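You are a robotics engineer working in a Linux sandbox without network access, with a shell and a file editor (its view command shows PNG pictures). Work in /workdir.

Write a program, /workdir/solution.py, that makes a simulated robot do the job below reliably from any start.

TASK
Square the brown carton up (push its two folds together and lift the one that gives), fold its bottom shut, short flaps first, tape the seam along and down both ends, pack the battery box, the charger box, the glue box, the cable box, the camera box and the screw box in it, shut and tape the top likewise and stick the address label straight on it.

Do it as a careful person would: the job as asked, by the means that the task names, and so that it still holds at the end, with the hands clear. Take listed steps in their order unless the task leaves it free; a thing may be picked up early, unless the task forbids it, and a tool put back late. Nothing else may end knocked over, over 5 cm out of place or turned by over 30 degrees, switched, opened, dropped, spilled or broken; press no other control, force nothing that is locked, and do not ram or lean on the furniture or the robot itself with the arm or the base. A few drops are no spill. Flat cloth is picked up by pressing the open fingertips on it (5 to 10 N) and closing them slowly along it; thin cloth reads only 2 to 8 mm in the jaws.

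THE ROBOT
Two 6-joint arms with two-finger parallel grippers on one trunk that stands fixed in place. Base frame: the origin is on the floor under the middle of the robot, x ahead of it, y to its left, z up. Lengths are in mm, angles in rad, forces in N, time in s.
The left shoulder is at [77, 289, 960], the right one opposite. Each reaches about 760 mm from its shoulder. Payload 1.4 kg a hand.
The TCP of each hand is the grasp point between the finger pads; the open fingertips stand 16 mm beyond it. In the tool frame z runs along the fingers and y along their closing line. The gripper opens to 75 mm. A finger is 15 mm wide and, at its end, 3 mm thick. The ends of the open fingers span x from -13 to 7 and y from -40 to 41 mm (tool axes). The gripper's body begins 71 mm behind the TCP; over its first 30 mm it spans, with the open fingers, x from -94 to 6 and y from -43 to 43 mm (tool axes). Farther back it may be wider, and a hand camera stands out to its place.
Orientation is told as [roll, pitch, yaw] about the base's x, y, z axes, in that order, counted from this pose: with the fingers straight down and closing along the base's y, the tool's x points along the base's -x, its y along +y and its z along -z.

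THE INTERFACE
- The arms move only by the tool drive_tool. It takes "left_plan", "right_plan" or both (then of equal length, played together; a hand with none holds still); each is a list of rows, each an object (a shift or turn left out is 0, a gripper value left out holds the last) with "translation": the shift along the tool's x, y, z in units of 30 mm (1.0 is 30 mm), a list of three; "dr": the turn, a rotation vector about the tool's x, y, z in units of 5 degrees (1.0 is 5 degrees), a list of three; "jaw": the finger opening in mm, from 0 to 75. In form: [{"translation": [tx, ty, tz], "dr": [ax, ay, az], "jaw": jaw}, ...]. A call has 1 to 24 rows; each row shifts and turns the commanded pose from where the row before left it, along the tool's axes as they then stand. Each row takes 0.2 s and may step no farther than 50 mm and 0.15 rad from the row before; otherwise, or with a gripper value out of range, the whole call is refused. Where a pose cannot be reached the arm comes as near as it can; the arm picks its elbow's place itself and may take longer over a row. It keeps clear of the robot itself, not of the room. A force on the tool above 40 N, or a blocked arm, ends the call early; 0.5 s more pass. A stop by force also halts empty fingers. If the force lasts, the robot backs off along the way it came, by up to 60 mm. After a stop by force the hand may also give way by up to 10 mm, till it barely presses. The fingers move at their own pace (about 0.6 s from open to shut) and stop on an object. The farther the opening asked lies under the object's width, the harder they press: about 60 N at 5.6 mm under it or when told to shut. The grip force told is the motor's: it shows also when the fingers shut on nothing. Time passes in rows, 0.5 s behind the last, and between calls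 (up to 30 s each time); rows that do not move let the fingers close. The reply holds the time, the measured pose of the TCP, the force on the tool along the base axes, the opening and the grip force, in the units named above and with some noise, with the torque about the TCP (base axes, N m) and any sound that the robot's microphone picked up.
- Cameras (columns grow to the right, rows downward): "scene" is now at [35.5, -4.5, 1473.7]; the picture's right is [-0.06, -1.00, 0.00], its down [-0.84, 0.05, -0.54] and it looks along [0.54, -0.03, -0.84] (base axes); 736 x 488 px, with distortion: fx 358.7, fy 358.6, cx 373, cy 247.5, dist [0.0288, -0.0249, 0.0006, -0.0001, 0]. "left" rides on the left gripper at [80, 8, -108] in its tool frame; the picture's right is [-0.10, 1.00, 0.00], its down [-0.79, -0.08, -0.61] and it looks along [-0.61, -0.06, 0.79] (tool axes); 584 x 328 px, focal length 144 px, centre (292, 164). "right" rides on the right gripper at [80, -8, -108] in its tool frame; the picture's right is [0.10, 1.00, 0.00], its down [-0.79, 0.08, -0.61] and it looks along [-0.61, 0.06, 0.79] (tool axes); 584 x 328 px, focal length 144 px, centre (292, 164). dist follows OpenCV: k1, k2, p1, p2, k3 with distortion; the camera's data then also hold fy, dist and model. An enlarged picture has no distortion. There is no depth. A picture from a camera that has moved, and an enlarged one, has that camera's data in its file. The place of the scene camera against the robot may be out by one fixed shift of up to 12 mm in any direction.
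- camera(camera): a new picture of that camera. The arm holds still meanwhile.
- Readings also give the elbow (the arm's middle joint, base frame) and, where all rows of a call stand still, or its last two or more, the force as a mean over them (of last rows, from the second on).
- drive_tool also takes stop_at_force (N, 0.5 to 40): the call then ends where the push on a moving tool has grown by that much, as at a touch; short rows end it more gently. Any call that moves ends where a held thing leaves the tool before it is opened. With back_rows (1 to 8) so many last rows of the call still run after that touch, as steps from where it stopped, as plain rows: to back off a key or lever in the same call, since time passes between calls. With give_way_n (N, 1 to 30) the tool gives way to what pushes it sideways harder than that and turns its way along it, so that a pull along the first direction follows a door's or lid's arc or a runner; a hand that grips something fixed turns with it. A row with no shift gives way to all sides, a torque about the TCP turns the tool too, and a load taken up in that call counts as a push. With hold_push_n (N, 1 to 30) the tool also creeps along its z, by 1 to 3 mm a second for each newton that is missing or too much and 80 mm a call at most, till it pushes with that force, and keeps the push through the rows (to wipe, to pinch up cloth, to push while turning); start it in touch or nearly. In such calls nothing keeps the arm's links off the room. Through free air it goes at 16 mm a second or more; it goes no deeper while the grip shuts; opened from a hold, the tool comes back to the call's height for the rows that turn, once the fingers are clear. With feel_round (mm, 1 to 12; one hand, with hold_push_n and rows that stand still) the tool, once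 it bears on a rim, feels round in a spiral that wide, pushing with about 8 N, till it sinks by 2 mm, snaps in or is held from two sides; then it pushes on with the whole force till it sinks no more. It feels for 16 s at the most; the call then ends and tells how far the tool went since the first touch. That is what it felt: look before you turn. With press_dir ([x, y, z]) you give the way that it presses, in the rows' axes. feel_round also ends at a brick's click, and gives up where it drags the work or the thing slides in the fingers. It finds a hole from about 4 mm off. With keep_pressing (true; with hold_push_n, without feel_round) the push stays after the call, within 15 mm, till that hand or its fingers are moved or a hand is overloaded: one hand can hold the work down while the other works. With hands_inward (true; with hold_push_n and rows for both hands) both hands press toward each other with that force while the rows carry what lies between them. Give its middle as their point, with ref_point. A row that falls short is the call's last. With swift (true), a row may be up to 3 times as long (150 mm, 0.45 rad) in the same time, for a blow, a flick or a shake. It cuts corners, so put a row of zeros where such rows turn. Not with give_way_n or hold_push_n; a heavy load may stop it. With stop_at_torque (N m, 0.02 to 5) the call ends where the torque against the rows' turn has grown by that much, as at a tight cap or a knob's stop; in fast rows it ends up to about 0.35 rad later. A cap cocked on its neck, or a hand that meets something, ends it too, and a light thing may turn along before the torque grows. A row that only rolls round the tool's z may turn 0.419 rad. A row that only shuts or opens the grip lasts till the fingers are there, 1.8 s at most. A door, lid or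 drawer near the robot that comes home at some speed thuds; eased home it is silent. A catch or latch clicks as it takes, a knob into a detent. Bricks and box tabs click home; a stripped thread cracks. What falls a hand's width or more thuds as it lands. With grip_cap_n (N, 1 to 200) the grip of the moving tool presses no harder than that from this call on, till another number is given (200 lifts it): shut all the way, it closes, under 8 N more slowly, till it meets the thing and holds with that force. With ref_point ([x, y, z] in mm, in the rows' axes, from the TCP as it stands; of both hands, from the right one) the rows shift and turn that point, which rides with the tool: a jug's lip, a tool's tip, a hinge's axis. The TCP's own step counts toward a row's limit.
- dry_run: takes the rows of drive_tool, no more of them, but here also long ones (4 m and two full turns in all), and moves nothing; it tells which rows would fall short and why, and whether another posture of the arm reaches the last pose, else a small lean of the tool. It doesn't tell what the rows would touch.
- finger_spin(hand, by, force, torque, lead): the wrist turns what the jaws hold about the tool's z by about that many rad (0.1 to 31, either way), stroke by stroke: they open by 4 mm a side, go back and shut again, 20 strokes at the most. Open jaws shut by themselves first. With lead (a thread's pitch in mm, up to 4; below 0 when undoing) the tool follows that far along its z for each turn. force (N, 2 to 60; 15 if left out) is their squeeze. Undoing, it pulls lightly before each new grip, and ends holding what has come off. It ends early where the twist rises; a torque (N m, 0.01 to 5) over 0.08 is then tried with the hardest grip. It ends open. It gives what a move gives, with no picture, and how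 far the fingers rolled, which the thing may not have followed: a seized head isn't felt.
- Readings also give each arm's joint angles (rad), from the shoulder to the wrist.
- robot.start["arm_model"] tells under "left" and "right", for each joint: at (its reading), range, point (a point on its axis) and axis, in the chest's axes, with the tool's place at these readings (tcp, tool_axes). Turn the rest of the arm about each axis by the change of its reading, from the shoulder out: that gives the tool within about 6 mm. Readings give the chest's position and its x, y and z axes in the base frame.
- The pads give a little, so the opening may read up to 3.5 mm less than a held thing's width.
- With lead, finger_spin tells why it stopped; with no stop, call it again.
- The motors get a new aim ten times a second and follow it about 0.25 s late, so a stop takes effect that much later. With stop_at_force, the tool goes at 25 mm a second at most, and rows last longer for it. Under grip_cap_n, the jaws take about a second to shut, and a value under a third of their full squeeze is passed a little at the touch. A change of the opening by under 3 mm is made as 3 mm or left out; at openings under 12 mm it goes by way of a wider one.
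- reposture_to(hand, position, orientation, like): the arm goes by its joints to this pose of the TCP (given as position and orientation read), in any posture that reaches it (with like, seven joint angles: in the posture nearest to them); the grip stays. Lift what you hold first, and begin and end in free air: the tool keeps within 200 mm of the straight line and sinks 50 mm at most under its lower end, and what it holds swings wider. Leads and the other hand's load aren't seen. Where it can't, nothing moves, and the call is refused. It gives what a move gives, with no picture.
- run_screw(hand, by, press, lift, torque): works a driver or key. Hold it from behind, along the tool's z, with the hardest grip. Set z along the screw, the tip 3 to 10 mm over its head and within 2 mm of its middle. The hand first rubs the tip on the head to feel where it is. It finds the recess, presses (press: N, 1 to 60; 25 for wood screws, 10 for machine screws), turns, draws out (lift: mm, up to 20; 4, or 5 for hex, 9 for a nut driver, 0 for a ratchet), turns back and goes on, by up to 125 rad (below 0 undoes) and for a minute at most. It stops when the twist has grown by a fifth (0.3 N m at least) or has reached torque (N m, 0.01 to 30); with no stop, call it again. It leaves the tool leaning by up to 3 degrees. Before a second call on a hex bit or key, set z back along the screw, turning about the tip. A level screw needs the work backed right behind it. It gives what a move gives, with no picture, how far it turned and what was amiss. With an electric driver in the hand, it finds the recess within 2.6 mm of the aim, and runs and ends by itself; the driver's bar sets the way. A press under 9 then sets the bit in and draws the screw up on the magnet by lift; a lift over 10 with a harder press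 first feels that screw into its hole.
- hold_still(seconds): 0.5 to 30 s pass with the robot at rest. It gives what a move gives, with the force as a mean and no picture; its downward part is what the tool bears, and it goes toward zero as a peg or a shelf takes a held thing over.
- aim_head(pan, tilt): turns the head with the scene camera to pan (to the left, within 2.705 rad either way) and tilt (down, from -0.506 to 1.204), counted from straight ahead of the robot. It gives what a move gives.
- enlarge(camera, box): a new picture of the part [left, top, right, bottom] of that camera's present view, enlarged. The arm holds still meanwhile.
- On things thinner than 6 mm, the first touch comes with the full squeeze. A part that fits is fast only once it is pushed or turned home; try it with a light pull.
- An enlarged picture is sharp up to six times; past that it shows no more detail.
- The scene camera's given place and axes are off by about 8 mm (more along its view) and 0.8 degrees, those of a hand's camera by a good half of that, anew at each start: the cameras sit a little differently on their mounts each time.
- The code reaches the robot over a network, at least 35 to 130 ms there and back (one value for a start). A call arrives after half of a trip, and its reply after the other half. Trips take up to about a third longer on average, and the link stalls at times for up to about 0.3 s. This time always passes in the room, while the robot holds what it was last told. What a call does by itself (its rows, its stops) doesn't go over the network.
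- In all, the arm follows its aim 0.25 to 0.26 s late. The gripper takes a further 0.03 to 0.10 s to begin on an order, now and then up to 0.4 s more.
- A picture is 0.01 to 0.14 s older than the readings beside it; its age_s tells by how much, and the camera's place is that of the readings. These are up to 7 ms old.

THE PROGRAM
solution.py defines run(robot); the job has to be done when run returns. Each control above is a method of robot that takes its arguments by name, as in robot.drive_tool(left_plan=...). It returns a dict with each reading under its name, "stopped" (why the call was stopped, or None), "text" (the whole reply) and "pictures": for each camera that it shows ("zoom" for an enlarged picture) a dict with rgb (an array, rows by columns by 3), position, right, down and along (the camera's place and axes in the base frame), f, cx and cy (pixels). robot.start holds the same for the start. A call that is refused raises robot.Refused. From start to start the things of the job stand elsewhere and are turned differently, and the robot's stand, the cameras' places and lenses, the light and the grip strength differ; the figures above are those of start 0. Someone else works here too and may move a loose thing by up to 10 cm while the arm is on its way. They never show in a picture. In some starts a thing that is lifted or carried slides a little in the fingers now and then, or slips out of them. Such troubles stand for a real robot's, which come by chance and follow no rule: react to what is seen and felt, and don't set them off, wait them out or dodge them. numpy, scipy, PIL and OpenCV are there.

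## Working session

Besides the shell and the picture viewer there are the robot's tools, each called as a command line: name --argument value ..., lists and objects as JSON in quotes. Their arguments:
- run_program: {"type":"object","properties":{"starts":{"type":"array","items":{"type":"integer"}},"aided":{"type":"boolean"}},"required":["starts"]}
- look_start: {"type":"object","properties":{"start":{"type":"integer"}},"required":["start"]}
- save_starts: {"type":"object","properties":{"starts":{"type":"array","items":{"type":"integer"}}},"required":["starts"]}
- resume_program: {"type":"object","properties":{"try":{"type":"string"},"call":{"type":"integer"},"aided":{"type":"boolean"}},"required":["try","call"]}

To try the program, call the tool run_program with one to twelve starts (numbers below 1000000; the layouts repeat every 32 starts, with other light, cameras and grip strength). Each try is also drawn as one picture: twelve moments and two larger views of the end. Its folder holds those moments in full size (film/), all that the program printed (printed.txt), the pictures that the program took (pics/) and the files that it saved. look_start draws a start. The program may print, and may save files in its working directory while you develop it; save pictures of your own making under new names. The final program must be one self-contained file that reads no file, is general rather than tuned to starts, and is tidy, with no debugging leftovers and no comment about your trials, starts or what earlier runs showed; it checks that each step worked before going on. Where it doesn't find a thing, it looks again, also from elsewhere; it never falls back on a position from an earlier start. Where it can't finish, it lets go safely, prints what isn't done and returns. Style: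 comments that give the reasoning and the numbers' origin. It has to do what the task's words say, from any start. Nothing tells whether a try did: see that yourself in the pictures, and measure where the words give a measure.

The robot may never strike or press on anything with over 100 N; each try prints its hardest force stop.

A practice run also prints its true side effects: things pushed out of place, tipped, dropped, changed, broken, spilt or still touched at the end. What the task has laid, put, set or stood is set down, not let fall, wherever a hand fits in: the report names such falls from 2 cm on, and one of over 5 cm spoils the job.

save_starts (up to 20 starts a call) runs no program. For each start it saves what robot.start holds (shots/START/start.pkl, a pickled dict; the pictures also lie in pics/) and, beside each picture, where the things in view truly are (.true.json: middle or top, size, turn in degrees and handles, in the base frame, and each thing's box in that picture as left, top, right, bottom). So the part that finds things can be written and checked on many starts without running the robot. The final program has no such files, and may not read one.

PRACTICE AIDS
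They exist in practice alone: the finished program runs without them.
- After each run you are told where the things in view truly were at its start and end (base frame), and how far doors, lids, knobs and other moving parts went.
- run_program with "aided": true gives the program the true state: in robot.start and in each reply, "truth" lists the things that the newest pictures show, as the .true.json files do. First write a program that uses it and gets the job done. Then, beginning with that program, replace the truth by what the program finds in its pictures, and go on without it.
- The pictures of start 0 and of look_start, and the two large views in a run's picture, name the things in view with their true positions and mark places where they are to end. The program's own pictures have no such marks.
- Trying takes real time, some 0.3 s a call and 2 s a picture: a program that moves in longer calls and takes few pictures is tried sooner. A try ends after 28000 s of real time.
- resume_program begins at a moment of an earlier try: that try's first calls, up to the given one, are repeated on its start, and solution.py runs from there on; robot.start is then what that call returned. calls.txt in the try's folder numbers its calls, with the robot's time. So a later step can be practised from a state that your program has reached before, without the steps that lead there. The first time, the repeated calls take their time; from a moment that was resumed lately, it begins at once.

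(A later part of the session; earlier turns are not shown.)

```bash
cd /workdir && cat src/job.py
```

```text
# ---------------------------------------------------------------- the job

class Job:
    def __init__(self, robot):
        self.robot, self.arms = robot, Arms(robot)
        self.scene = Scene(robot, self.arms)
        self.world, self.plan = self.scene.world, None
        self.held, self.packed, self.gun_home = {}, set(), None

    @property
    def carton(self):
        return self.world["carton"]

    @property
    def tipped(self):
        return round(self.carton[TIPPED])

    def supposing(self, entries, values):
        """The carton's state with these entries changed."""
        state = self.carton.copy()
        state[entries] = values
        return state

    def expect(self, entries, values):
        """Note what a move should have done to the carton, so that the next look seeks it there."""
        self.world["carton"] = self.supposing(entries, values)

    def flaps(self, short):
        """The entries of the state for the short or the long flaps that are uppermost."""
        return np.array([0, 2]) + (4 if self.tipped == 1 else 8) + (0 if short else 1)

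    def check_carton(self, *others):
        """Look at the carton with the arms out of the way; one that holds the gun is aside already."""
        self.scene.rest(*(hand for hand in HANDS if hand == "left" or hand not in self.held))
        if not others and self.tipped in TOP and np.any(self.carton[self.flaps(short=False)] != 90):
            others = [self.supposing(self.flaps(short=False), angles) for angles in itertools.product((0, 53), repeat=2)]
        self.scene.see_carton(*others)

    def confirm_carton(self):
        """Someone may have moved it while the hands were on their way."""
        before = self.carton
        if not self.scene.locate("carton", [self.scene.look_closer("carton")], (8, 8, 3), play=15) or distance(before, self.carton) > 12:
            raise Failed("the carton is not where it was")
        self.world["carton"] = before

    # ---- taking and putting

    def holds(self, hand):
        """Whether the hand still has its load; a lost one is forgotten."""
        if hand in self.held and self.held[hand][0] != "label" and self.arms.width(hand) < 10:
            print(f"the {self.held[hand][0]} has slipped out")
            self.forget(hand)
        return hand in self.held

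    def forget(self, hand):
        arm = self.arms.arm[hand]
        arm.load, arm.point, arm.carried = (0.0, np.zeros(3)), TIP, EMPTY
        self.held.pop(hand, None)

    def note_grip(self, hand, name, grasp):
        arm, held = self.arms.arm[hand], inverse(grasp)
        self.held[hand] = name, grasp
        self.scene.on_table.discard(name)
        arm.carried = balls_of(name, held)
        if name == "gun":
            arm.load = GUN_WEIGHT, held[0] + held[1] @ GUN_BALANCE

    def best_grasp(self, name, grasps):
        blocks = self.scene.blocks(name)
        return best_of(grasps, lambda grasp: self.plan.grasp_room(name, self.world[name], grasp, blocks))

    def take(self, name, grasp):
        """Pick a thing up. False if it has been moved, so that the grasp must be chosen anew."""
        arms, scene, hand = self.arms, self.scene, hand_for(name)
        planned, width = compose(frame_of(name, self.world[name]), grasp), width_in(name, grasp)
        jaw = best_of((width + 24, width + 14), lambda jaw: 2 * scene.room(hand, planned, scene.blocks(name), jaw=jaw))[0]
        scene.go(hand, shifted(planned, 55 * Z), jaw=min(jaw, 75))
        if not scene.locate_under(hand, name):
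            scene.rest(hand)
            scene.find(name)
            return False
        pose = compose(frame_of(name, self.world[name]), grasp)
        if np.any(np.array(apart(pose, planned)) > (12, 8)):
            return False
        arms.line(hand, shifted(pose, 28 * Z), step=15)
        arms.settle(hand, tries=3)
        arms.line(hand, pose, step=8)
        arms.settle(hand, within=3, tries=1)
        # The fingers centre the thing between them; any other miss stays in the grasp.
        miss = pose[1].T @ (arms.pose(hand)[0] - pose[0]) * (1, 0, 1)
        arms.grip(hand, 0, grip_cap_n=200 if name == "gun" else 40)
        if not 10 < arms.grip(hand, 0) < width + 8:
            arms.grip(hand, min(jaw, 75))
            arms.shift(hand, 55 * Z, step=15)
            raise Failed(f"the fingers did not close on the {name}")
        self.note_grip(hand, name, squared(shifted(grasp, grasp[1] @ miss)))
        arms.shift(hand, 55 * Z, step=12)
        return self.holds(hand)

    def set_down(self, hand, pose, opening):
        """From just above to 2 mm lower than the pose, so that the load stands before the fingers open."""
        self.arms.line(hand, shifted(pose, -2 * Z), step=4)
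        if not self.holds(hand):
            raise Failed("the load was lost on the way")
        self.forget(hand)
        self.arms.grip(hand, min(self.arms.width(hand) + opening, 75), grip_cap_n=200)

    def put(self, hand, place):
        name, grasp = self.held[hand]
        pose = compose(frame_of(name, place), grasp)
        self.scene.go(hand, shifted(pose, 55 * Z))
        self.arms.line(hand, shifted(pose, 14 * Z), step=12)
        self.arms.settle(hand, within=2.5, tries=2)
        self.set_down(hand, pose, 16)
        self.world[name] = np.array(place[:3])
        self.scene.on_table.add(name)
        self.arms.shift(hand, 55 * Z, step=15)
        self.scene.locate_under(hand, name)

    def refind(self, name):
        """Seek a thing that is neither in a hand nor known to be on the table."""
        if name not in self.scene.on_table and not self.holds(hand_for(name)):
            self.scene.rest()
            self.scene.find(name)

    def park(self, name):
        """Move a box or the gun out of the way of the work, if possible to where it can be taken upright."""
        hand = hand_for(name)
        for _ in range(6):
            self.refind(name)
            if self.holds(hand):
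                return self.put(hand, self.plan.parking(*self.held[hand])[0])
            # It does no harm if the hand brushes the flat carton.
            grasps, blocks = grasps_for(name), self.scene.blocks(name, *["carton"] * int(self.carton[WALLS] < 10))
            marks = [min(self.plan.grasp_room(name, self.world[name], grasp, blocks), 0.6 if abs(skew_of(grasp)) < 10 else 0.3) for grasp in grasps]
            likely = [grasps[k] for k in np.argsort(np.negative(marks), kind="stable")[:4] if marks[k] > max(max(marks) - 0.25, -0.6)]
            if not likely:
                raise Failed(f"the {name} lies out of reach")
            self.take(name, best_of(likely, lambda grasp: 0.4 + self.plan.parking(name, squared(grasp))[1])[0])
        raise Failed(f"the {name} could not be picked up")

    def fetch(self, name):
        """Take a box or the gun with the upright grasp that its use needs."""
        for _ in range(5):
            self.refind(name)
            if self.holds(hand_for(name)):
                return
            grasp, mark = self.best_grasp(name, grasps_for(name, upright=True))
            if mark < 0.1:
                self.park(name)
            else:
                self.take(name, grasp)
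        raise Failed(f"the {name} could not be picked up")

    # ---- getting ready

    def look_round(self):
        self.arms.start_afresh()
        self.scene.survey()
        self.plan, self.gun_home = Plan(self.scene), self.world["gun"].copy()

    def make_room(self):
        """Things in the way go first, the leftmost before the others; then the boxes that cannot be taken upright."""
        for name, _ in list(self.held.values()):
            self.park(name)
        for limit, names in ((0, ("gun", *BOXES)), (0.6, BOXES)):
            for name in sorted(names, key=lambda name: -self.world[name][1]):
                self.refind(name)
                if self.plan.out_of_the_way(name, self.world[name]) < limit:
                    self.park(name)

    def see_flat(self):
        self.scene.rest()
        if not self.scene.locate("carton", [self.scene.look_closer("carton")], play=40):
            self.scene.find("carton")
            self.scene.turn_right_way_round(self.scene.look_closer("carton"))

    def slide_flat(self, end):
        """Two fingertips press on the flat carton, 4 N each, and take it along."""
        arms, start = self.arms, self.carton[:3]
        across, blocks = turn(Z, -(start[2] + wrap(end[2] - start[2]) / 2)) @ Y, self.scene.blocks("carton")

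        def poses(hand, option):
            spot = vec(0, -HALF_WIDE, TABLE + 2 * CARD) + SIDE[hand] * option[0] * across
            way = [local(flat_between(start, end, t), *spot) for t in np.linspace(0, 1, 5)]
            facing = heading(way[2] - vec(60, 300 * SIDE[hand], 0))
            return [tip_at(point, leaning(facing, option[1], 0, 60 * SIDE[hand])) for point in way]

        def rating(hand, option):
            return min(self.scene.room(hand, pose, blocks, (0, 0, -4)) for pose in poses(hand, option)[::2])

        spreads = (150, 110) if abs(across[1]) > 0.8 else (110,)
        ways = both(lambda hand: poses(hand, best_of(itertools.product(spreads, (15, 30, 45, 0, 55)), functools.partial(rating, hand))[0]))
        for hand in HANDS:
            self.scene.go(hand, shifted(ways[hand][0], 35 * Z), jaw=0)
        arms.together(lambda hand: shifted(ways[hand][0], 12 * Z), step=12)
        arms.together(lambda hand: ways[hand][0], lambda hand: -4 * Z, step=4)
        slip = both(lambda hand: (arms.spot(hand) - arms.spot(hand, ways[hand][0])) * (1, 1, 0))
        arms.follow(both(lambda hand: [shifted(pose, slip[hand]) for pose in ways[hand][1:]]), step=8)
        for _ in range(2):
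            # Friction holds the soft arms back: they go on by what they lack.
            lack = both(lambda hand: (arms.spot(hand, ways[hand][-1]) + slip[hand] - arms.spot(hand)) * (1, 1, 0))
            arms.together(lambda hand: shifted(arms.goal(hand), 0.8 * lack[hand]), step=6)
        arms.together(lambda hand: shifted(arms.goal(hand), -arms.lag(hand) * (1, 1, 0)))
        arms.together(lambda hand: shifted(arms.goal(hand), 35 * Z), lambda hand: 0 * Z, step=9)
        self.expect(slice(3), end)

    def lay_ready(self):
        """Drag the flat carton to the squaring place, 30 degrees at most at a time."""
        self.see_flat()
        stops = self.plan.drag_route(self.carton[:3]) if distance(self.carton, self.plan.squaring) > 12 else []
        for stop in stops:
            for _ in range(8):
                if distance(self.carton, stop) < (12 if stop is stops[-1] else 25):
                    break
                self.slide_flat(flat_between(self.carton, stop, 30 / max(30, abs(wrap(stop[2] - self.carton[2])))))
                self.see_flat()
            else:
                raise Failed("the flat carton does not follow the fingers")

    # ---- squaring up

    def hold_ledge(self):
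        """The lower layer's flap juts 4 mm beyond the upper one's, with a gap between them: the left fingertip feels
        for the table, goes into that gap and holds the lower layer down."""
        arms, scene = self.arms, self.scene
        arms.arm["left"].point = TIP_CORNER
        scene.go("left", ledge_pose(self.carton, -150, TABLE + 30), jaw=0, but=["carton"] if self.carton[WALLS] < 10 else ())
        if not scene.locate("carton", [scene.look("left")], (4, 4, 1), play=10):
            self.confirm_carton()
        place = self.carton[:3]
        arms.line("left", ledge_pose(place, -150, TABLE + 10), step=10)
        arms.settle("left")
        arms.line("left", ledge_pose(place, -150, TABLE - 5), step=2)
        table = arms.spot("left")[2]
        for ahead in (-146, -129):
            arms.line("left", ledge_pose(place, ahead, table + 6), step=4)
            arms.settle("left", within=1, tries=3)
        # Right in against the card before it presses, or it slips off the ledge; the carton yields by 4 mm.
        arms.line("left", ledge_pose(place, -125, table + 1), step=2)
        arms.line("left", arms.goal("left"), push=turn(Z, place[2]) @ LEDGE_PUSH, rows=4)
        self.expect(slice(2), local(place, 4, 0, 0)[:2])

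    def raise_wall(self, place, angles, table, force=1.5):
        push = turn(Z, place[2]) @ vec(0, sin(angles[-1] + 30), cos(angles[-1])) * force
        self.arms.follow({"right": [lifting_pose(place, angle, table) for angle in angles]}, push={"right": push}, step=6)

    def square_once(self):
        arms, scene, table = self.arms, self.scene, TABLE + 2.5
        self.hold_ledge()
        place, walls, K = self.carton[:3], self.carton[WALLS], turn(Z, self.carton[2])
        if walls < 25:
            beside = shifted(lifting_pose(place, 0), -K @ Y * 17)
            scene.go("right", shifted(beside, 30 * Z), jaw=0, but=["carton"])
            arms.line("right", shifted(beside, 10 * Z), step=10)
            arms.settle("right", within=2, tries=2)
            arms.line("right", shifted(beside, -3 * Z), push=-3 * Z, step=4)
            table = arms.spot("right")[2]
            # Slowly, or the fingertip sticks on the table and then jumps at the card.
            arms.line("right", tip_at(local(place, -35, -286, table), beside[1]), push=K @ vec(0, 4, -3), step=1.5)
            self.raise_wall(place, (3, 6, 10), table, 3)
            self.raise_wall(place, (15, 20, 30, 40), table)
            self.expect(WALLS, 38)
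            if not scene.locate("carton", [scene.look_closer("carton")], (8, 8, 3, 10)) or self.carton[WALLS] < 20:
                self.raise_wall(place, (30, 20, 10, 3), table, 0)
                self.expect(WALLS, 2)
                raise Failed("the right fold did not give")
            walls = 40
        else:
            walls = max(walls - 25, 20)
            scene.go("right", shifted(lifting_pose(place, walls), -K @ Y * 40), jaw=0, but=["carton"])
        # The creases spring back by a third, and less the longer they are held: so the walls go as far as they can.
        self.raise_wall(place, np.linspace(walls, 90, 6), table)
        self.raise_wall(place, (105, 120, 135, 148), table)
        arms.hold(8)
        self.raise_wall(place, (135, 120, 105, 90, 75, 60), table, 0)
        arms.shift("right", K @ vec(0, -50, 20))
        arms.line("left", arms.goal("left"), push=0 * Z, rows=3)
        arms.shift("left", K @ vec(-20, 0, 35), step=10)
        self.expect(WALLS, 88)

    def square_up(self):
        for _ in range(4):
            if self.carton[WALLS] < 25:
                self.expect(WALLS, 2)
                self.lay_ready()
            self.square_once()
            self.arms.arm["left"].point = TIP
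            self.check_carton(self.supposing(WALLS, 55), self.supposing(WALLS, 5))
            if self.carton[WALLS] > 85:
                self.plan.keep_out = self.plan.keep_out_when_square
                return
        raise Failed("the walls spring back")

    # ---- moving the carton

    def carry(self, way_from):
        """Both fingertips squeeze the end walls and take the carton through the stops that way_from gives."""
< truncated lines 302-408 >
...elf.arms, self.carton[:3], TOP[self.tipped], self.flaps(short=False)

        def pose_of(hand, angle, off=3.0):
            return long_flap_pose(hand, place, top, angle, off)

        def normal_of(hand, angle):
            return turn(Z, place[2]) @ vec(SIDE[hand] * cos(angle), 0, -sin(angle))

        first = min(self.carton[entries]) - 3
        self.come_to_flaps(pose_of, normal_of, first)
        self.fold(pose_of, normal_of, np.linspace(first, 90, 10), 5, 8)
        arms.together(lambda hand: pose_of(hand, 90), lambda hand: -9 * Z, rows=2)
        arms.hold(7)
        away = both(lambda hand: turn(Z, place[2]) @ Y * SIDE[hand])
        arms.together(lambda hand: pose_of(hand, 90), lambda hand: 0 * Z, rows=2)
        arms.follow(both(lambda hand: [pose_of(hand, 70), pose_of(hand, 50, 8), pose_of(hand, 30, 15),
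                                       shifted(pose_of(hand, 30, 15), 150 * away[hand] + 30 * Z)]), step=12)
        self.expect(entries, 53)
        self.check_carton()
        if min(self.carton[entries]) < 30:
            raise Failed("a long flap springs back too far")

    def fold_flaps(self):
        """A short flap that stands a few degrees too high jams the long ones, so a second try begins with it too."""
        self.check_carton()
        self.move_to(self.plan.tipping if self.tipped == 1 else self.plan.packing)
        if self.carton[self.flaps(short=False)].max() < 25:
            self.fold_short_flaps()
        self.crease_long_flaps()

    # ---- tape

    def see_gun_in_hand(self):
        if not self.holds("right"):
            raise Failed("the tape gun was lost")
        views = [self.scene.look("right"), self.scene.look_closer("slip")]
        if not self.scene.locate("slip", views, (3, 1, 3, 2, 6, 3), play=15):
            raise Failed("the tape gun does not sit in the hand as it should")
        held = gun_in_hand(self.world["slip"])
        self.note_grip("right", "gun", inverse(held))
        self.arms.arm["right"].point = held[0] + held[1] @ ROLLER
        return held

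    def shut_long_flaps(self, place, top):
        """The open left fingers come down astride the seam and close in as the flaps go down."""
        arms = self.arms
        arms.arm["left"].point = TIP_CORNER
        self.scene.go("left", straddle_pose(place, top, 75), jaw=75)
        self.confirm_carton()
        arms.settle("left", within=2, tries=2)
        arms.line("left", straddle_pose(place, top, 44), step=10, jaw=68)
        if self.carton[self.flaps(short=False)].min() < 80:
            for above, jaw, force in ((32, 58, 5), (18, 48, 9)):
                arms.line("left", straddle_pose(place, top, above), push=-force * Z, step=6, jaw=jaw, rows=2)
        arms.bear("left", straddle_pose(place, top, 0), HOLD_PUSH, step=6, jaw=42)
        if arms.spot("left")[2] > top + 13:
            raise Failed("the long flaps do not go down")
        self.expect(self.flaps(short=False), 89)

    def lay_tape(self):
        """Up the far right end wall, along the seam and down the other end, never leaving the card: tape holds only
        where the roller has pressed it, and is cut some 80 mm beyond the last such place. The soft hold lets the
        carton slide a little, so both edges are found by feel."""
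        arms, scene, place, top = self.arms, self.scene, self.carton[:3], TOP[self.tipped]
        K, held, aside = turn(Z, place[2]), inverse(self.held["right"][1]), 0.0

        def roll(along, height, pitch, push=(0, 0), step=7):
            nonlocal aside
            arms.line("right", taping_pose(place, held, along, height, pitch, aside), push=K @ vec(0, *push), step=step, swing=4)
            if not self.holds("right"):
                raise Failed("the tape gun was lost")
            off, along, height = K.T @ (arms.spot("right") - vec(*place[:2], 0))
            aside = np.clip(aside - 0.5 * off, -14, 14)
            return along, height

        scene.go("right", taping_pose(place, held, -190, top - 20, 25))
        self.shut_long_flaps(place, top)
        roll(-160, top - 55, 25, step=15)
        held = self.see_gun_in_hand()
        roll(-150, top - 55, 25)
        arms.settle("right", within=3)
        wall, _ = roll(-135, top - 55, 25, (5.5, 0), step=4)
        wall, _ = roll(min(wall, -130), top - 21, 25, (5.5, 0))
        # The arm yields 8 mm a newton, and the roller would shoot that far past the edge: so it eases off first.
        for up in range(-10, 24, 5):
            along, _ = roll(wall, top + up, 25, (2, 0))
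            if along > wall + 10:
                break
        _, height = roll(max(along, wall + 18), top + 10, 25, (0, -6))
        for along in (60, 105):
            _, height = roll(wall + along, height, 20, (1, -6))
        # The tape now holds the flaps; the left hand makes way and holds the carton by the far flap.
        arms.shift("left", 40 * Z, push=0 * Z, step=10)
        arms.arm["left"].point = TIP
        scene.go("left", pin_pose(place, top, 30), jaw=0, but=["carton"])
        arms.bear("left", pin_pose(place, top, -4), HOLD_PUSH, step=6)
        for along, pitch in ((140, 10), (175, 0), (205, -25), (235, -50)):
            _, height = roll(wall + along, height, pitch, (1, -6))
        for beyond in range(245, 285, 4):
            along, lower = roll(wall + beyond, height, -55, (1, -4))
            if lower < height - 8:
                break
        along, _ = roll(along, lower - 5, -58, (-5.5, -1))
        along, _ = roll(along, top - 30, -58, (-5.5, -1))
        for down in (1, 3, 4):
            along, height = roll(along, top - 55, -58, (-5.5, -down))
            if height < top - 48:
                break
        roll(along + 25, top - 55, -45)
        roll(along + 42, top - 58, -25)
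        roll(along + 42, top + 55, -25, step=12)
        arms.shift("left", vec(0, 30, 40), push=0 * Z, step=12)

    def tape(self):
        self.check_carton()
        if self.holds("right") and distance(self.carton, self.plan.taping) > 14:
            self.put("right", self.world["gun"])
        if not self.holds("right"):
            self.move_to(self.plan.taping)
            self.world["slip"] = np.zeros(6)
            self.fetch("gun")
            self.check_carton()
        self.lay_tape()
        self.scene.rest("left")
        self.put("right", self.world["gun"])
        self.check_carton()
        if not self.scene.sees_tape(TOP[self.tipped]):
            raise Failed("the tape does not run along the seam and down both ends")
        self.expect(self.flaps(short=False), 90)

    # ---- packing

    def over_carton(self):
        """The left hand's pose above the open top."""
        return best_of((entry_pose(self.carton, lean) for lean in (12, 18, 24, 30)), lambda pose: self.scene.room("left", pose, []))[0]

    def pack(self, name):
        arms, scene = self.arms, self.scene
        if name in self.packed:
            return
        self.check_carton()
        if name not in scene.on_table and not self.holds("left"):
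            # It has slipped out of the fingers, maybe over the carton.
            scene.go("left", self.over_carton())
            if scene.sees_inside(name):
                return self.packed.add(name)
        if self.holds("left") and distance(self.carton, self.plan.packing) > 14:
            self.park(name)
        self.move_to(self.plan.packing)
        self.fetch(name)
        entry, inside = self.over_carton(), packing_pose(self.carton, name, self.held["left"][1])
        scene.go("left", entry)
        if not self.holds("left"):
            raise Failed("the load was lost on the way")
        self.confirm_carton()
        arms.settle("left", within=3, tries=2)
        arms.line("left", blend(entry, inside, 0.8), step=15)
        self.packed.add(name)
        arms.line("left", shifted(inside, 10 * Z), step=10)
        self.set_down("left", inside, 13)
        arms.line("left", blend(inside, entry, 0.2), step=8)
        arms.line("left", entry, step=20)
        if not scene.sees_inside(name):
            scene.rest()
            if scene.seek(name):
                self.packed.remove(name)
                raise Failed("the box lies on the table")

    # ---- label

    def take_label(self):
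        arms, scene, plan = self.arms, self.scene, self.plan
        self.check_carton()
        if not scene.locate("label", [scene.look_closer("label")], (8, 8, 3)):
            scene.find("label")
        if plan.labelling_needs(self.carton[:3])[1] < 0.5:
            self.move_to(plan.choose(places_near(self.carton, range(325, 461, 15), range(-20, -261, -20), range(0, 61, 15)), plan.labelling_needs))
        place, grasp = self.world["label"], plan.label_grasp(self.carton)[0]
        scene.go("left", label_pose(place, -95, LABEL_HEIGHT + 10, *grasp), jaw=26)
        arms.line("left", label_pose(place, -75, LABEL_HEIGHT, *grasp), step=12)
        arms.settle("left")
        arms.line("left", label_pose(place, LABEL_GRIP, LABEL_HEIGHT, *grasp), step=6)
        arms.settle("left", tries=2)
        arms.grip("left", 0)
        self.held["left"] = "label", grasp[0]
        arms.follow({"left": [label_pose(place, LABEL_GRIP - back, LABEL_HEIGHT + up, *grasp) for back, up in ((10, 8), (30, 25), (60, 60), (100, 150))]}, step=7)
        # It hangs on from the fingertips, sagging a little.
        arms.arm["left"].carried = np.array([(0, 0.2 * grasp[0] / 90 * z, 16 + z, 38) for z in (30, 70)])

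    def stick_label(self):
        arms, scene = self.arms, self.scene
        if not self.holds("left"):
            self.take_label()
        top, spot, roll = TOP[3], label_spot(self.carton), self.held["left"][1]
        scene.go("left", label_pose(spot, -11, top + 110, roll))
        arms.line("left", label_pose(spot, -11, top + 88, roll))
        arms.settle("left")
        arms.follow({"left": [label_pose(spot, along, top + up, roll) for along, up in ((-11, 70), (-21, 55), (-31, 35), (-39, 15), (-42, 5))]}, step=6)
        arms.arm["left"].carried = EMPTY

        def dab(along, across, then=lambda: None):
            arms.line("right", dab_pose(spot, along, across, 12), step=15)
            arms.line("right", dab_pose(spot, along, across), push=-4 * Z, step=4)
            then()
            arms.line("right", dab_pose(spot, along, across, 12), push=0 * Z, step=6)

        def let_go():
            arms.grip("left", 14)
            arms.line("left", label_pose(spot, -85, top + 8, roll), step=5)
            self.forget("left")

        scene.go("right", dab_pose(spot, 42, 0, 40), jaw=0)
        dab(42, 0, let_go)
        arms.line("left", label_pose(spot, -130, top + 50, roll))
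        scene.rest("left")
        for along, across in ((0, 0), (-42, 22), (-42, -22), (42, -22), (42, 22)):
            dab(along, across)
        arms.shift("right", 40 * Z)
        self.check_carton()
        self.world["label"] = np.r_[spot, top]
        if not scene.locate("label", [scene.look_closer("carton")]):
            raise Failed("the label is not on the carton")

    def return_gun(self):
        for _ in range(4):
            self.refind("gun")
            if self.holds("right"):
                self.put("right", self.gun_home)
            # Well within the 50 mm and 30 degrees that are allowed.
            if np.linalg.norm((self.world["gun"] - self.gun_home)[:2]) < 25 and abs(wrap(self.world["gun"][2] - self.gun_home[2])) < 15:
                return
            blocks = self.scene.blocks("gun")
            grasp, mark = best_of(grasps_for("gun"), lambda grasp: min(self.plan.grasp_room("gun", self.world["gun"], grasp, blocks),
                                                                      self.plan.grasp_room("gun", self.gun_home, squared(grasp), blocks)))
            if mark < -0.3:
                self.park("gun")
            else:
                self.take("gun", grasp)
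        raise Failed("the tape gun could not be put back")

    # ---- the whole

    def free_hands(self):
        """Whatever is still held is laid down."""
        if self.holds("left") and self.held["left"][0] in BOXES:
            self.park(self.held["left"][0])
        self.scene.rest()

    def steps(self):
        def closing(end):
            return [(f"fold the {end} flaps", self.fold_flaps), (f"tape the {end}", self.tape)]

        return [("look round", self.look_round), ("make room", self.make_room), ("square the carton up", self.square_up),
                ("turn its bottom up", lambda: self.tip_till(1)), *closing("bottom"), ("stand it upright", lambda: self.tip_till(3)),
                *((f"pack the {name} box", functools.partial(self.pack, name)) for name in BOXES),
                *closing("top"), ("stick the label on", self.stick_label)]

    def back_off(self):
        """Stop pushing, then draw the hands back along their fingers and up; out of the carton straight up."""
        arms = self.arms
        arms.together(arms.pose, lambda hand: 0 * Z, rows=3)
        for hand in HANDS:
            if not self.holds(hand):
                self.forget(hand)
            p, R = arms.goal(hand)
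            if hand == "left" and self.tipped == 3 and p[2] < TOP[3] + 60 and gap(np.array([(*p, 0)]), [self.scene.block_of("carton")]) < -15 \
                    and self.carton[self.flaps(short=True)].max() < 45:
                arms.line(hand, self.over_carton(), step=12)
                continue
            options = [(p - back * R[:, 2] + up * Z, R) for back, up in ((35, 35), (0, 45), (40, 0), (0, 0))]
            if self.held.get(hand, "-")[0] == "gun" and abs(R[2, 2]) < 0.5:
                # The roller comes off an end wall first.
                outward = turn(Z, self.carton[2]) @ Y
                outward *= np.sign(outward @ (arms.spot(hand) - local(self.carton, 0, 0, 0)))
                options = [(p + out * outward + up * Z, R) for out, up in ((25, 70), (0, 70), (0, 0))]
            arms.line(hand, best_of(options, lambda pose: 1 + self.scene.room(hand, pose, []))[0], step=12)

    def attempt(self, name, step):
        """Each step begins by looking, so after a mishap it can simply be begun again."""
        for _ in range(6):
            try:
                step()
                return True
            except (Failed, self.robot.Refused) as trouble:
                print(f"{name}: {trouble}")
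            try:
                self.back_off()
            except (Failed, self.robot.Refused) as trouble:
                print(f"backing off: {trouble}")
        return False


def run(robot):
    job = Job(robot)
    steps = job.steps()
    while steps and job.attempt(*steps[0]):
        del steps[0]
    tidying = [("put the tape gun back", job.return_gun)] * (job.gun_home is not None) + [("clear the hands", job.free_hands)]
    steps += [step for step in tidying if not job.attempt(*step)]
    print("Not done: " + "; ".join(name for name, _ in steps) if steps else "The parcel is packed, taped and labelled.")
```

```bash
cd /workdir && cat src/poses.py src/scene.py
```

```text
# ---------------------------------------------------------------- the hands' poses at the carton

def ledge_pose(place, ahead, height):
    """The left fingertip's corner at the near edge of the flat carton, leant so far that the rising flap misses
    it; leant more to the right where the carton is hard to reach."""
    return tip_at(local(place, ahead, -16, height), leaning(place[2], 34, -np.clip(25 - (place[1] + 150) / 4, 25, 45), 90), TIP_CORNER)


def lifting_pose(place, angle, table=TABLE + 2.5):
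    """The right fingers as a wedge under the right fold; as that rises they move to the face of its wall."""
    R = leaning(place[2] - 12, 10, 40)
    at_fold = local(place, -35, -HALF_LONG - 172 * cos(angle), table + 2 + 172 * sin(angle)) + R[:, 2] * min(4 + angle, 25)
    on_wall = local(place, -20, -HALF_LONG - 150 * cos(angle) - 8 * sin(angle), table + 2 + 150 * sin(angle) - 8 * cos(angle))
    return tip_at(at_fold + (on_wall - at_fold) * np.clip((angle - 60) / 30, 0, 1), R)


def poke_pose(hand, stop, lean, off=0.0):
    """A shut fingertip on an end wall. A stop is the point between the fingertips, the carton's yaw and how far it
    has been tipped; the lean is forward and inward."""
    (point, yaw, tipped), side = stop, SIDE[hand]
    return tip_at(point + turn(Z, yaw) @ Y * side * (HALF_LONG + 3 + off), leaning(yaw, lean[0] - tipped, -lean[1] * side))


def short_flap_pose(hand, place, top, angle, off=3.0):
    """A fingertip outside a short flap. Past 100 degrees it moves toward the crease and stands more upright,
    to stay clear of the end wall."""
    side, past = SIDE[hand], max(angle - 100, 0)
    arm = 68 - 0.3 * past
    point = local(place, 0, side * (HALF_LONG + 1 - arm * sin(angle) + off * cos(angle)), top - 4 + arm * cos(angle) + off * sin(angle))
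    return tip_at(point, leaning(place[2], 5, -side * (28 - 0.3 * past), 90 * side))


def long_flap_pose(hand, place, top, angle, off=3.0):
    """The left fingertip outside the near long flap, the right one outside the far flap, leant as its reach needs."""
    side, arm = SIDE[hand], 70 - 0.2 * max(angle - 50, 0)
    point = local(place, -side * (HALF_WIDE + 2 - arm * sin(angle) + off * cos(angle)), 5 * side - 5, top - 1 + arm * cos(angle) + off * sin(angle))
    forward = 10 if hand == "left" else np.clip(6 + (math.hypot(place[0] + 25, place[1] + 280) - 450) / 2.5, 6, 24)
    return tip_at(point, leaning(place[2], forward, -48 * side, 90 * side))


def straddle_pose(place, top, above):
    """The open left fingers astride the seam, one on each long flap. They stand as upright as the arm's reach
    allows: so they can press hardest."""
    lean = max(25 + (math.hypot(place[0] - 60, place[1] - 300) - 550) / 5, 21) + above / 6
    return tip_at(local(place, 0, 45, top + 1 + above), leaning(place[2], 0, -lean, 90), TIP_CORNER)


def pin_pose(place, top, above):
    """The left fingertip on the far flap, beside the roller's track."""
    return tip_at(local(place, 66, 30, top + above), leaning(place[2] - 142, 52, 0, -90))


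def peering_pose(place, top):
    """The right hand beside the far right end wall, which the scene camera cannot see."""
    return tip_at(local(place, 30, -210, top), leaning(place[2], 60, 0))


def taping_pose(place, held, along, height, pitch, aside=0.0):
    """The right hand level, across the seam, with the gun's head down and pitched toward the way it goes. The
    place given is the roller's; held is the gun's pose in the tool frame."""
    gun = tip_at(local(place, aside, along, height), leaning(place[2], 90, 0, pitch) @ TAPE_GRIP[1].T, ROLLER)
    return compose(gun, inverse(held))


def balls_of(name, pose):
    """Balls that cover a box or the gun at this pose."""
    if name == "gun":
        balls = np.array([(*ROLL, 56), (*ROLLER, 14), (*(ROLL + ROLLER) / 2, 30), (-110, HANDLE_Y, 0, 17), (-142, HANDLE_Y, 0, 17)])
    else:
        length, width, height = BOXES[name]
        balls = np.array([(x * (length - height), y * (width - height), height, height) for x in (-1, 0, 1) for y in (-1, 1)]) / 2
    return np.column_stack([balls[:, :3] @ pose[1].T + pose[0], balls[:, 3]])


def hand_for(name):
    return "right" if name == "gun" else "left"


def frame_of(name, state):
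    return on_table(state, GUN_HEIGHT if name == "gun" else TABLE)


def grasps_for(name, upright=False):
    """Tool poses in a thing's own frame, the plainest first. For packing only nearly upright ones will do; they hold
    a box 18 mm off its middle, so that the hand's bulk and its camera both fit between the carton's ends. A thing that
    lies far off and crosswise is taken askew."""
    if name == "gun":
        others = [(skew, forward, roll) for skew in (0, 25, -25) for forward, roll in ((0, 0), (15, 0), (30, 0), (40, 0), (15, 180), (-15, 180), (-15, 0))]
        return [TAPE_GRIP] + [(CARRY_POINT, leaning(skew, forward, 0, roll)) for skew, forward, roll in others if not upright]
    length, _, height = BOXES[name]
    slants = [(0, 0), (0, 9), (0, -9), *itertools.product((20, -20), (0, 9, -9, 15, -15))]
    leans = [(0, 10, 0)] if upright else [(skew, f * s, side) for skew, side in slants for f in range(0, 61, 10) for s in (1, -1)]
    yaws = (0, 180) if upright or length > 60 else (0, 180, 90, 270)
    return [tip_at(turn(Z, yaw) @ vec(18 * upright, 0, max(height - 15, 5 + 10 * abs(sin(forward)))), leaning(yaw + skew, forward, side))
            for skew, forward, side in leans for yaw in yaws]


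def skew_of(grasp):
    return wrap(heading(grasp[1][:, 1]), 90)


def squared(grasp):
    """The grasp once the closing fingers have turned the thing square to them."""
    return grasp[0], turn(Z, -skew_of(grasp)) @ grasp[1]


def width_in(name, grasp):
    """How wide the thing is between the fingers, which cover some 30 mm of its length."""
    across = 21.0 if name == "gun" else BOXES[name][1 if abs(grasp[1][1, 1]) > 0.7 else 0]
    return (across + 30 * abs(sin(skew_of(grasp)))) / cos(skew_of(grasp))


# Where each box goes: how far ahead of the carton's middle, on which other box, and how far the hand leans for it
# to get its bulk past the wall. The ends stay free for the short flaps to swing in.
LANES = {"battery": (-3, (), 0), "charger": (54, (), 22), "glue": (-55, (), -14),
         "cable": (-3, ("battery",), 0), "camera": (50, ("charger",), 18), "screw": (-3, ("battery", "cable"), 0)}


def packing_pose(place, name, grasp):
    """The left hand lengthwise in the carton, camera to the left: only so does it fit in."""
    ahead, under, lean = LANES[name]
    height = TABLE + 2 * CARD + sum(BOXES[other][2] for other in under) + BOXES[name][1] / 2 * abs(sin(lean))
    K = turn(Z, place[2]) @ turn(Y, -lean) @ turn(Z, 90 if grasp[1][0, 0] > 0 else -90)
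    return compose((local(place, ahead, 0, height), K), grasp)


def entry_pose(place, lean):
    """A held box just over the open top flaps."""
    return tip_at(local(place, 0, -12, MIDDLE[3] + HALF_HIGH + FLAP + 42), leaning(place[2], lean * 2 / 3, -lean, 90))


def label_pose(place, along, height, roll, lean=55):
    """The left fingers slanting down toward the label, one over and one under it."""
    return tip_at(local(place, along, 0, height), leaning(place[2], lean, 0, roll))


def label_spot(place):
    """On the near long flap, long side along the seam, as the board shows it."""
    return vec(*local(place, -42, 0, 0)[:2], place[2] - 90)


def dab_pose(spot, along, across, above=0.0):
    """The right fingertip on the label."""
    return tip_at(local(spot, along, across, TOP[3] + above), leaning(spot[2], -25, 25))


def poke_point(place, tipped, offset):
    """The point between the fingertips: so far from the walls' middle toward the top flaps."""
    return local(place, 0, 0, MIDDLE[tipped]) + turn(Z, place[2]) @ turn(Y, 90 * tipped) @ X * offset


def moving_way(start, end, tipped):
    """Stops that take the carton elsewhere, held over its centre of mass. On its taped bottom it is slid, as it may
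    be too heavy for the fingertips; else it is lifted a little, so that no open flap catches on the table."""
    a, b = (poke_point(place, tipped, (0, -10, 0, 18)[tipped]) for place in (start, end))
    way = [(a + (b - a) * t, start[2] + (end[2] - start[2]) * t, 0) for t in (0, 0.25, 0.5, 0.75, 1)]
    return way if tipped == 3 else [way[0], *((point + 7 * Z, yaw, 0) for point, yaw, _ in way), way[-1]]


def tipping_way(start, end, tipped):
    """Stops that turn the carton a quarter round its centre of mass, its lowest edge 20 mm over the table. It comes
    toward the robot before it goes aside, to pass the label feeder."""
    offset = 13 if tipped else 0
    a, b = poke_point(start, tipped, offset), poke_point(end, tipped + 1, offset)
    way = [(a, start[2], 0)]
    for angle in range(0, 91, 15):
        point = a + (b - a) * vec(sin(angle), angle / 90, 0)
        point[2] = TABLE + 20 + (a[2] - TABLE) * cos(angle) + (b[2] - TABLE) * sin(angle)
        way.append((point, start[2] + (end[2] - start[2]) * angle / 90, angle))
    return way + [(b - Z, end[2], 90)]


def swept_by(way):
    """Balls on the open tube's faces at each of these stops."""
    grid = np.array(list(itertools.product(np.linspace(-1, 1, 7), np.linspace(-1, 1, 7), (-1, 0, 1))))
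    points = np.vstack([point + grid * (HALF_HIGH + FLAP, HALF_LONG, HALF_WIDE) @ (turn(Z, yaw) @ turn(Y, angle)).T for point, yaw, angle in way])
    return np.column_stack([points, np.full(len(points), CARD)])


def squeeze_for(way):
    """Newtons on each end wall: turning the carton over in the air needs more than shifting it."""
    return 10.0 if way[-1][2] else 8.0


def flat_between(a, b, t):
    """The flat carton part of the way from one place to another, turning about its own middle."""
    start, end = local(a, 0, -HALF_WIDE, 0), local(b, 0, -HALF_WIDE, 0)
    yaw = a[2] + wrap(b[2] - a[2]) * t
    return vec(*local((*(start + (end - start) * t)[:2], yaw), 0, HALF_WIDE, 0)[:2], yaw)


def flat_footprint(place, left=HALF_LONG):
    return footprint(place, (-HALF_HIGH - FLAP, HALF_HIGH + FLAP), (-HALF_LONG - 2 * HALF_WIDE, left))


# ---------------------------------------------------------------- what is where

# Here the arms are out of the scene camera's way.
REST = both(lambda hand: (vec(150, 540 * SIDE[hand], 1000), leaning(60 * SIDE[hand], 0, 0)))
# Pan and tilt of the head: the first shows the whole table, the others are for a second look.
HEAD = ((-0.15, 1.0), (0.2, 1.0), (-0.5, 0.95))
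# Fingertip places and leanings from which the left hand looks at the table (mirrored for the right one).
# They turn every joint far enough to tell its zero from the others'.
SURVEY = (((330, 260, 900), (-20, 0, 0, 0)), ((400, 130, 880), (-30, 5, 0, -70)), ((400, 60, 900), (-35, 10, 0, 70)),
          ((430, -20, 900), (-45, 25, 25, 0)), ((350, 120, 900), (-30, 10, -35, 20)), ((450, 60, 930), (-40, 65, 0, 90)),
          ((280, 120, 900), (-45, -12, 0, -30)), ((400, 80, 900), (0, 20, -42, 0)))
# A thing counts as seen when this share of its outline lies on edges of the right colour.
SEEN = 0.5


class Scene:
    """What is known about the things on the table, and moves that keep clear of them."""

    def __init__(self, robot, arms):
        self.robot, self.arms, self.grey = robot, arms, {}
        self.world = {key: np.zeros(len(spread)) for key, spread in ERRORS.items()}
        self.world.update({name: np.zeros(3) for name in ("gun", *BOXES)}, slip=np.zeros(6),
                          label=vec(0, 0, 0, LABEL_HEIGHT), carton=vec(0, 0, 0, 2, *[0] * 9))
        self.on_table, self.feeder, self.overview = set(), None, None

    def look(self, camera, box=None):
        if box is None:
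            picture = self.robot.camera(camera=camera)["pictures"][camera]
        else:
            picture = self.robot.enlarge(camera=camera, box=box)["pictures"]["zoom"]
        view = View(picture, camera, self.arms.reply)
        # The cameras keep their exposure, so the table's grey is measured once.
        if camera not in self.grey:
            self.grey[camera] = view.table_grey(self.world)
        view.balance(self.grey[camera])
        if camera == "scene":
            view.hide(np.vstack([arm_balls(hand, self.arms.pose(hand), self.arms.width(hand)) for hand in HANDS]), self.world)
        return view

    def look_closer(self, *names):
        """An enlarged scene picture of these things, with 20 px to spare around them."""
        self.overview.q = both(lambda hand: read_joints(self.arms.reply, hand))
        corners = np.vstack([points for name in names for _, points in self.overview.shape(name, self.world)])
        pixels, size = self.overview.pixels(corners, self.world), vec(*self.overview.light.shape[::-1])
        half = size / 2 * np.clip(((np.ptp(pixels, axis=0) + 40) / size).max(), 0.2, 1)
        middle = np.clip((pixels.min(0) + pixels.max(0)) / 2, half, size - half)
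        return self.look("scene", [int(edge) for edge in (*(middle - half), *(middle + half))])

    def aim(self, pan, tilt):
        self.robot.aim_head(pan=pan, tilt=tilt)
        self.overview = self.look("scene")

    def locate(self, name, views, spread=(15, 15, 8), play=25, least=SEEN):
        """Correct a thing's state from these views. False, with the state as it was, if it is not there."""
        before = self.world[name]
        if fit(self.world, views, [name], {name: spread}, (play, 10, 4)) > least:
            return True
        self.world[name] = before
        return False

    def locate_under(self, hand, name):
        """The same with the camera of the hand above it. Seen from afar and partly hidden, its turn may be well off."""
        view, before = self.look(hand), self.world[name]
        for turned in (0, 10, -10, 20, -20):
            self.world[name] = before + (0, 0, turned)
            if self.locate(name, [view], play=15):
                return True
        self.world[name] = before
        return False

    def seek(self, name, fresh=True):
        """Seek a flat thing on the whole table, if need be with the head turned elsewhere."""
        for aim in HEAD:
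            fresh = fresh or aim != HEAD[0]
            if fresh:
                self.aim(*aim)
            place, score = search(self.overview, self.world, name, (self.on_table | {"board"}) - {name})
            self.world[name] = np.r_[place, self.world[name][3:]]
            found = score > 0.3 and self.locate(name, [self.look_closer(name) if fresh else self.overview], (25, 25, 12), 40)
            if found:
                break
        if aim != HEAD[0]:
            self.aim(*HEAD[0])
        self.on_table = self.on_table | {name} if found else self.on_table - {name}
        return found

    def find(self, name, fresh=True):
        if not self.seek(name, fresh):
            raise Failed(f"the {name} is not in sight")

    def turn_right_way_round(self, view):
        """The flat carton's upper layer has a dark slot 170 mm from its left fold and 240 from its right one."""
        state = self.world["carton"]

        def darkness(y):
            line = [[local(state, x, y + across, TABLE + 13) for across in range(-9, 10)] for x in (-120, -100, -80, 80, 100, 120)]
            return -np.nanmean(np.min(lookup(view.light, view.pixels(np.array(line), self.world)), axis=1))

        if darkness(-HALF_LONG) > darkness(HALF_LONG - 2 * HALF_WIDE):
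            self.world["carton"] = np.r_[local(state, 0, -2 * HALF_WIDE, 0)[:2], wrap(state[2] + 180), state[3:]]

    def survey(self):
        """Find everything, then let both hands look at it: one fit of all the pictures gives the things' places
        together with the errors of the cameras and the arms."""
        world, marks = self.world, ["carton", *BOXES]
        self.rest()
        self.aim(*HEAD[0])
        world["table"] = find_table(self.overview, world)
        world["board"] = find_board(self.overview, world)
        for name in ("gun", "carton", "label", *BOXES):
            self.find(name, fresh=False)
        self.feeder = world["label"][:3]
        views = [self.look_closer("carton", "gun"), self.look_closer("label", *BOXES)]
        self.turn_right_way_round(views[0])
        for hand in HANDS:
            own, mirror = [], vec(SIDE[hand], 1, SIDE[hand], SIDE[hand])
            for (x, y, z), lean in SURVEY:
                self.go(hand, tip_at(vec(x, y if hand == "left" else -y - 80, z), leaning(*mirror * lean)))
                own.append(self.look(hand))
            self.rest(hand)
            fit(world, own, marks + ["fingers"], {key: ERRORS[key] for key in (hand, hand + " camera")}, (40, 20, 10))
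            views += own
        if fit(world, views, marks + ["fingers"], {**ERRORS, **dict.fromkeys(marks, (30, 30, 10))}, (8, 5, 3)) < 0.6:
            raise Failed("the cameras do not agree on where the things are")
        for hand in HANDS:
            self.arms.arm[hand].calibrate(world[hand])
        world["table"], world["board"] = find_table(self.overview, world), find_board(self.overview, world)
        if not (self.locate("gun", views[:1]) and self.locate("label", views[1:2])):
            raise Failed("the tape gun or the label is not where it was first seen")
        self.feeder = world["label"][:3]

    def fixtures(self):
        """The blocks that stay: the board, made thick, and the feeder with the label that juts from it."""
        if self.feeder is None:
            return []
        middle, K, half = cuboid(shape_of("board", *self.world["board"]), turn(Z, self.world["board"][2]) @ turn(Y, BOARD_LEAN))
        return [(middle + 40 * K[:, 0], K, half + 40 * X), (local(self.feeder, 14, 0, TABLE + 38), turn(Z, self.feeder[2]), vec(72, 60, 38))]

    def block_of(self, name, state=None):
        state = self.world[name] if state is None else state
        if name in BOXES:
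            return (*on_table(state, TABLE + BOXES[name][2] / 2), vec(*BOXES[name]) / 2)
        if name == "gun":
            return (*on_table(state, GUN_HEIGHT), vec(155, 64, 29))
        return cuboid(shape_of(name, *state), turn(Z, state[2]))

    def blocks(self, *but):
        return self.fixtures() + [self.block_of(name) for name in self.on_table - {"label", *but}]

    def room(self, hand, pose, blocks, push=(0, 0, 0), jaw=0.0, carried=None):
        """1 or more where a pose is well within reach and clear of the blocks, below 0 where it may touch one, below -1
        where it cannot be taken. The robot tests its stand against the command, which lies beyond the pose by the bend
        of the joints."""
        arm = self.arms.arm[hand]
        q = arm.joints(*pose)
        if slack(q) < 0:
            return slack(q) / 0.1 - 1
        q = q + arm.bend(q, vec(*push))
        return min(slack(q) / 0.1, gap(arm_balls(hand, pose_for(hand, q), jaw), STAND) / 12,
                   gap(arm_balls(hand, pose, jaw, arm.carried if carried is None else carried), blocks) / 12)

    def go(self, hand, pose, jaw=None, but=()):
        """A free move: straight in the joints if that is clear, else raised, else drawn in toward the shoulder."""
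        arms, arm = self.arms, self.arms.arm[hand]
        start, end, drawn_in = arm.q, arm.joints(*pose), arm.joints(*REST[hand])
        if slack(end) < 0:
            raise Failed(f"the {hand} hand cannot reach {np.round(pose[0])}")
        other = HANDS[hand == "left"]
        other_arm = arm_balls(other, arms.goal(other), arms.width(other), arms.arm[other].carried)
        blocks, width = self.blocks(*but) + STAND + [TABLE_TOP], max(arms.width(hand), jaw or 0)
        pace = 0.6 if len(arm.carried) else 1.0

        def raised(q, by):
            return np.clip(q + vec(0, -by, 0, by, 0, 0), np.minimum(q, LOW + 0.05), np.maximum(q, HIGH - 0.05))

        def rating(route):
            path = [arm.goal] + arms.arc(hand, route, 0.6)
            gaps = np.array([min(gap(balls, blocks), gap_between(balls, other_arm) - 20)
                             for balls in (arm_balls(hand, step, width, arm.carried) for step in path)])
            # 20 mm are wanted, except near an end that has less itself.
            steps = np.arange(len(path))
            return 1.2 + (gaps - np.minimum(20, np.minimum(gaps[0] + 4 * steps, gaps[-1] + 4 * steps[::-1]))).min() / 10

        routes = [[start, end]] + [[start, raised(start, a), raised(end, b), end]
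                                   for a, b in ((0, 0.15), (0.15, 0), (0.15, 0.15), (0, 0.3), (0.3, 0), (0.3, 0.3), (0.5, 0.5))]
        routes += [[start, raised(start, a), np.r_[start[0], drawn_in[1:]], np.r_[end[0], drawn_in[1:]], raised(end, a), end] for a in (0.2, 0.4)]
        route, mark = best_of(routes, rating)
        if mark < -1.5:
            raise Failed(f"the {hand} hand has no clear way to {np.round(pose[0])}")
        arm.trim[:] = 0
        arms.play({hand: arms.arc(hand, route, pace)}, jaw=None if jaw is None else {hand: jaw}, push={hand: np.zeros(3)})

    def rest(self, *hands):
        for hand in hands or HANDS:
            if apart(self.arms.goal(hand), REST[hand])[0] > 30 or self.arms.width(hand) > 5:
                self.go(hand, REST[hand], jaw=0)

    def see_carton(self, *others):
        """Look at the standing carton. Unless nearly all its outline is as expected, also seek it at the middle of
        the brown patch, turned either way and in the other given states; the best match counts."""
        state = self.world["carton"]
        # Flaps that are shut for good hardly show in the outline, so their angles are left as they are.
        spread = (15, 15, 8, 6, *np.where(state[4:12] == 90, 0, 12))
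        if self.locate("carton", [self.look_closer("carton")], spread, least=0.85):
            return
        self.aim(*HEAD[0])
        brown = patches(from_above(self.overview, self.world, self.overview.likeliest("card"), TABLE + 90) > 0.5, 150 ** 2)
        guesses = [np.r_[brown[0].mean(0), guess[2] + turned, guess[3:]] for guess in (state, *others) for turned in range(-45, 46, 15) if brown]
        trials = [{**self.world, "carton": guess} for guess in (state, *guesses)]
        free = {"carton": (50, 50, 12, 25, *spread[4:])}
        self.world["carton"] = max(trials, key=lambda trial: fit(trial, [self.overview], ["carton"], free, (60, 25, 10, 4)))["carton"]
        if not self.locate("carton", [self.look_closer("carton")], spread, least=0.65):
            self.world["carton"] = state
            raise Failed("the carton is not in sight as it should be")

    def sees_inside(self, name):
        """Whether the left hand, over the open carton, sees that box's colour on 6 square cm of its inside."""
        view = self.look("left")
        spots = np.array([[local(self.world["carton"], a, b, TABLE + 30) for a in range(-80, 81, 3)] for b in range(-110, 111, 3)])
        like = lookup(view.likeliest(material_of(name)).astype(np.float32), view.pixels(spots, self.world))
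        return np.sum(like > 0.4) * 3 ** 2 > 600

    def sees_tape(self, top):
        """Whether the card is redder in the middle than beside it, all along the seam and down both end walls. The
        tape's ratio of red to green is 8 to 23 % above the card's."""
        place, from_head = self.world["carton"], self.look_closer("carton")
        self.go("right", peering_pose(place, top))
        from_hand = self.look("right")
        self.rest("right")

        def redness(view, stations, *asides):
            points = np.array([[local(place, aside, *station) for aside in asides] for station in stations])
            return lookup(np.log((view.rgb[..., 0] + 1) / (view.rgb[..., 1] + 1)), view.pixels(points, self.world)).mean(1)

        seam = [(along, top) for along in range(-100, 101, 25)]
        near, far = ([(end * (HALF_LONG + CARD), top - down) for down in (18, 32)] for end in (1, -1))
        more = np.concatenate([redness(*seen, -11, -7, 7, 11) - redness(*seen, -60, -45, 45, 60) for seen in ((from_head, seam + near), (from_hand, far))])
        self.dbg = more
        return bool(np.all(more > 0.04))
```

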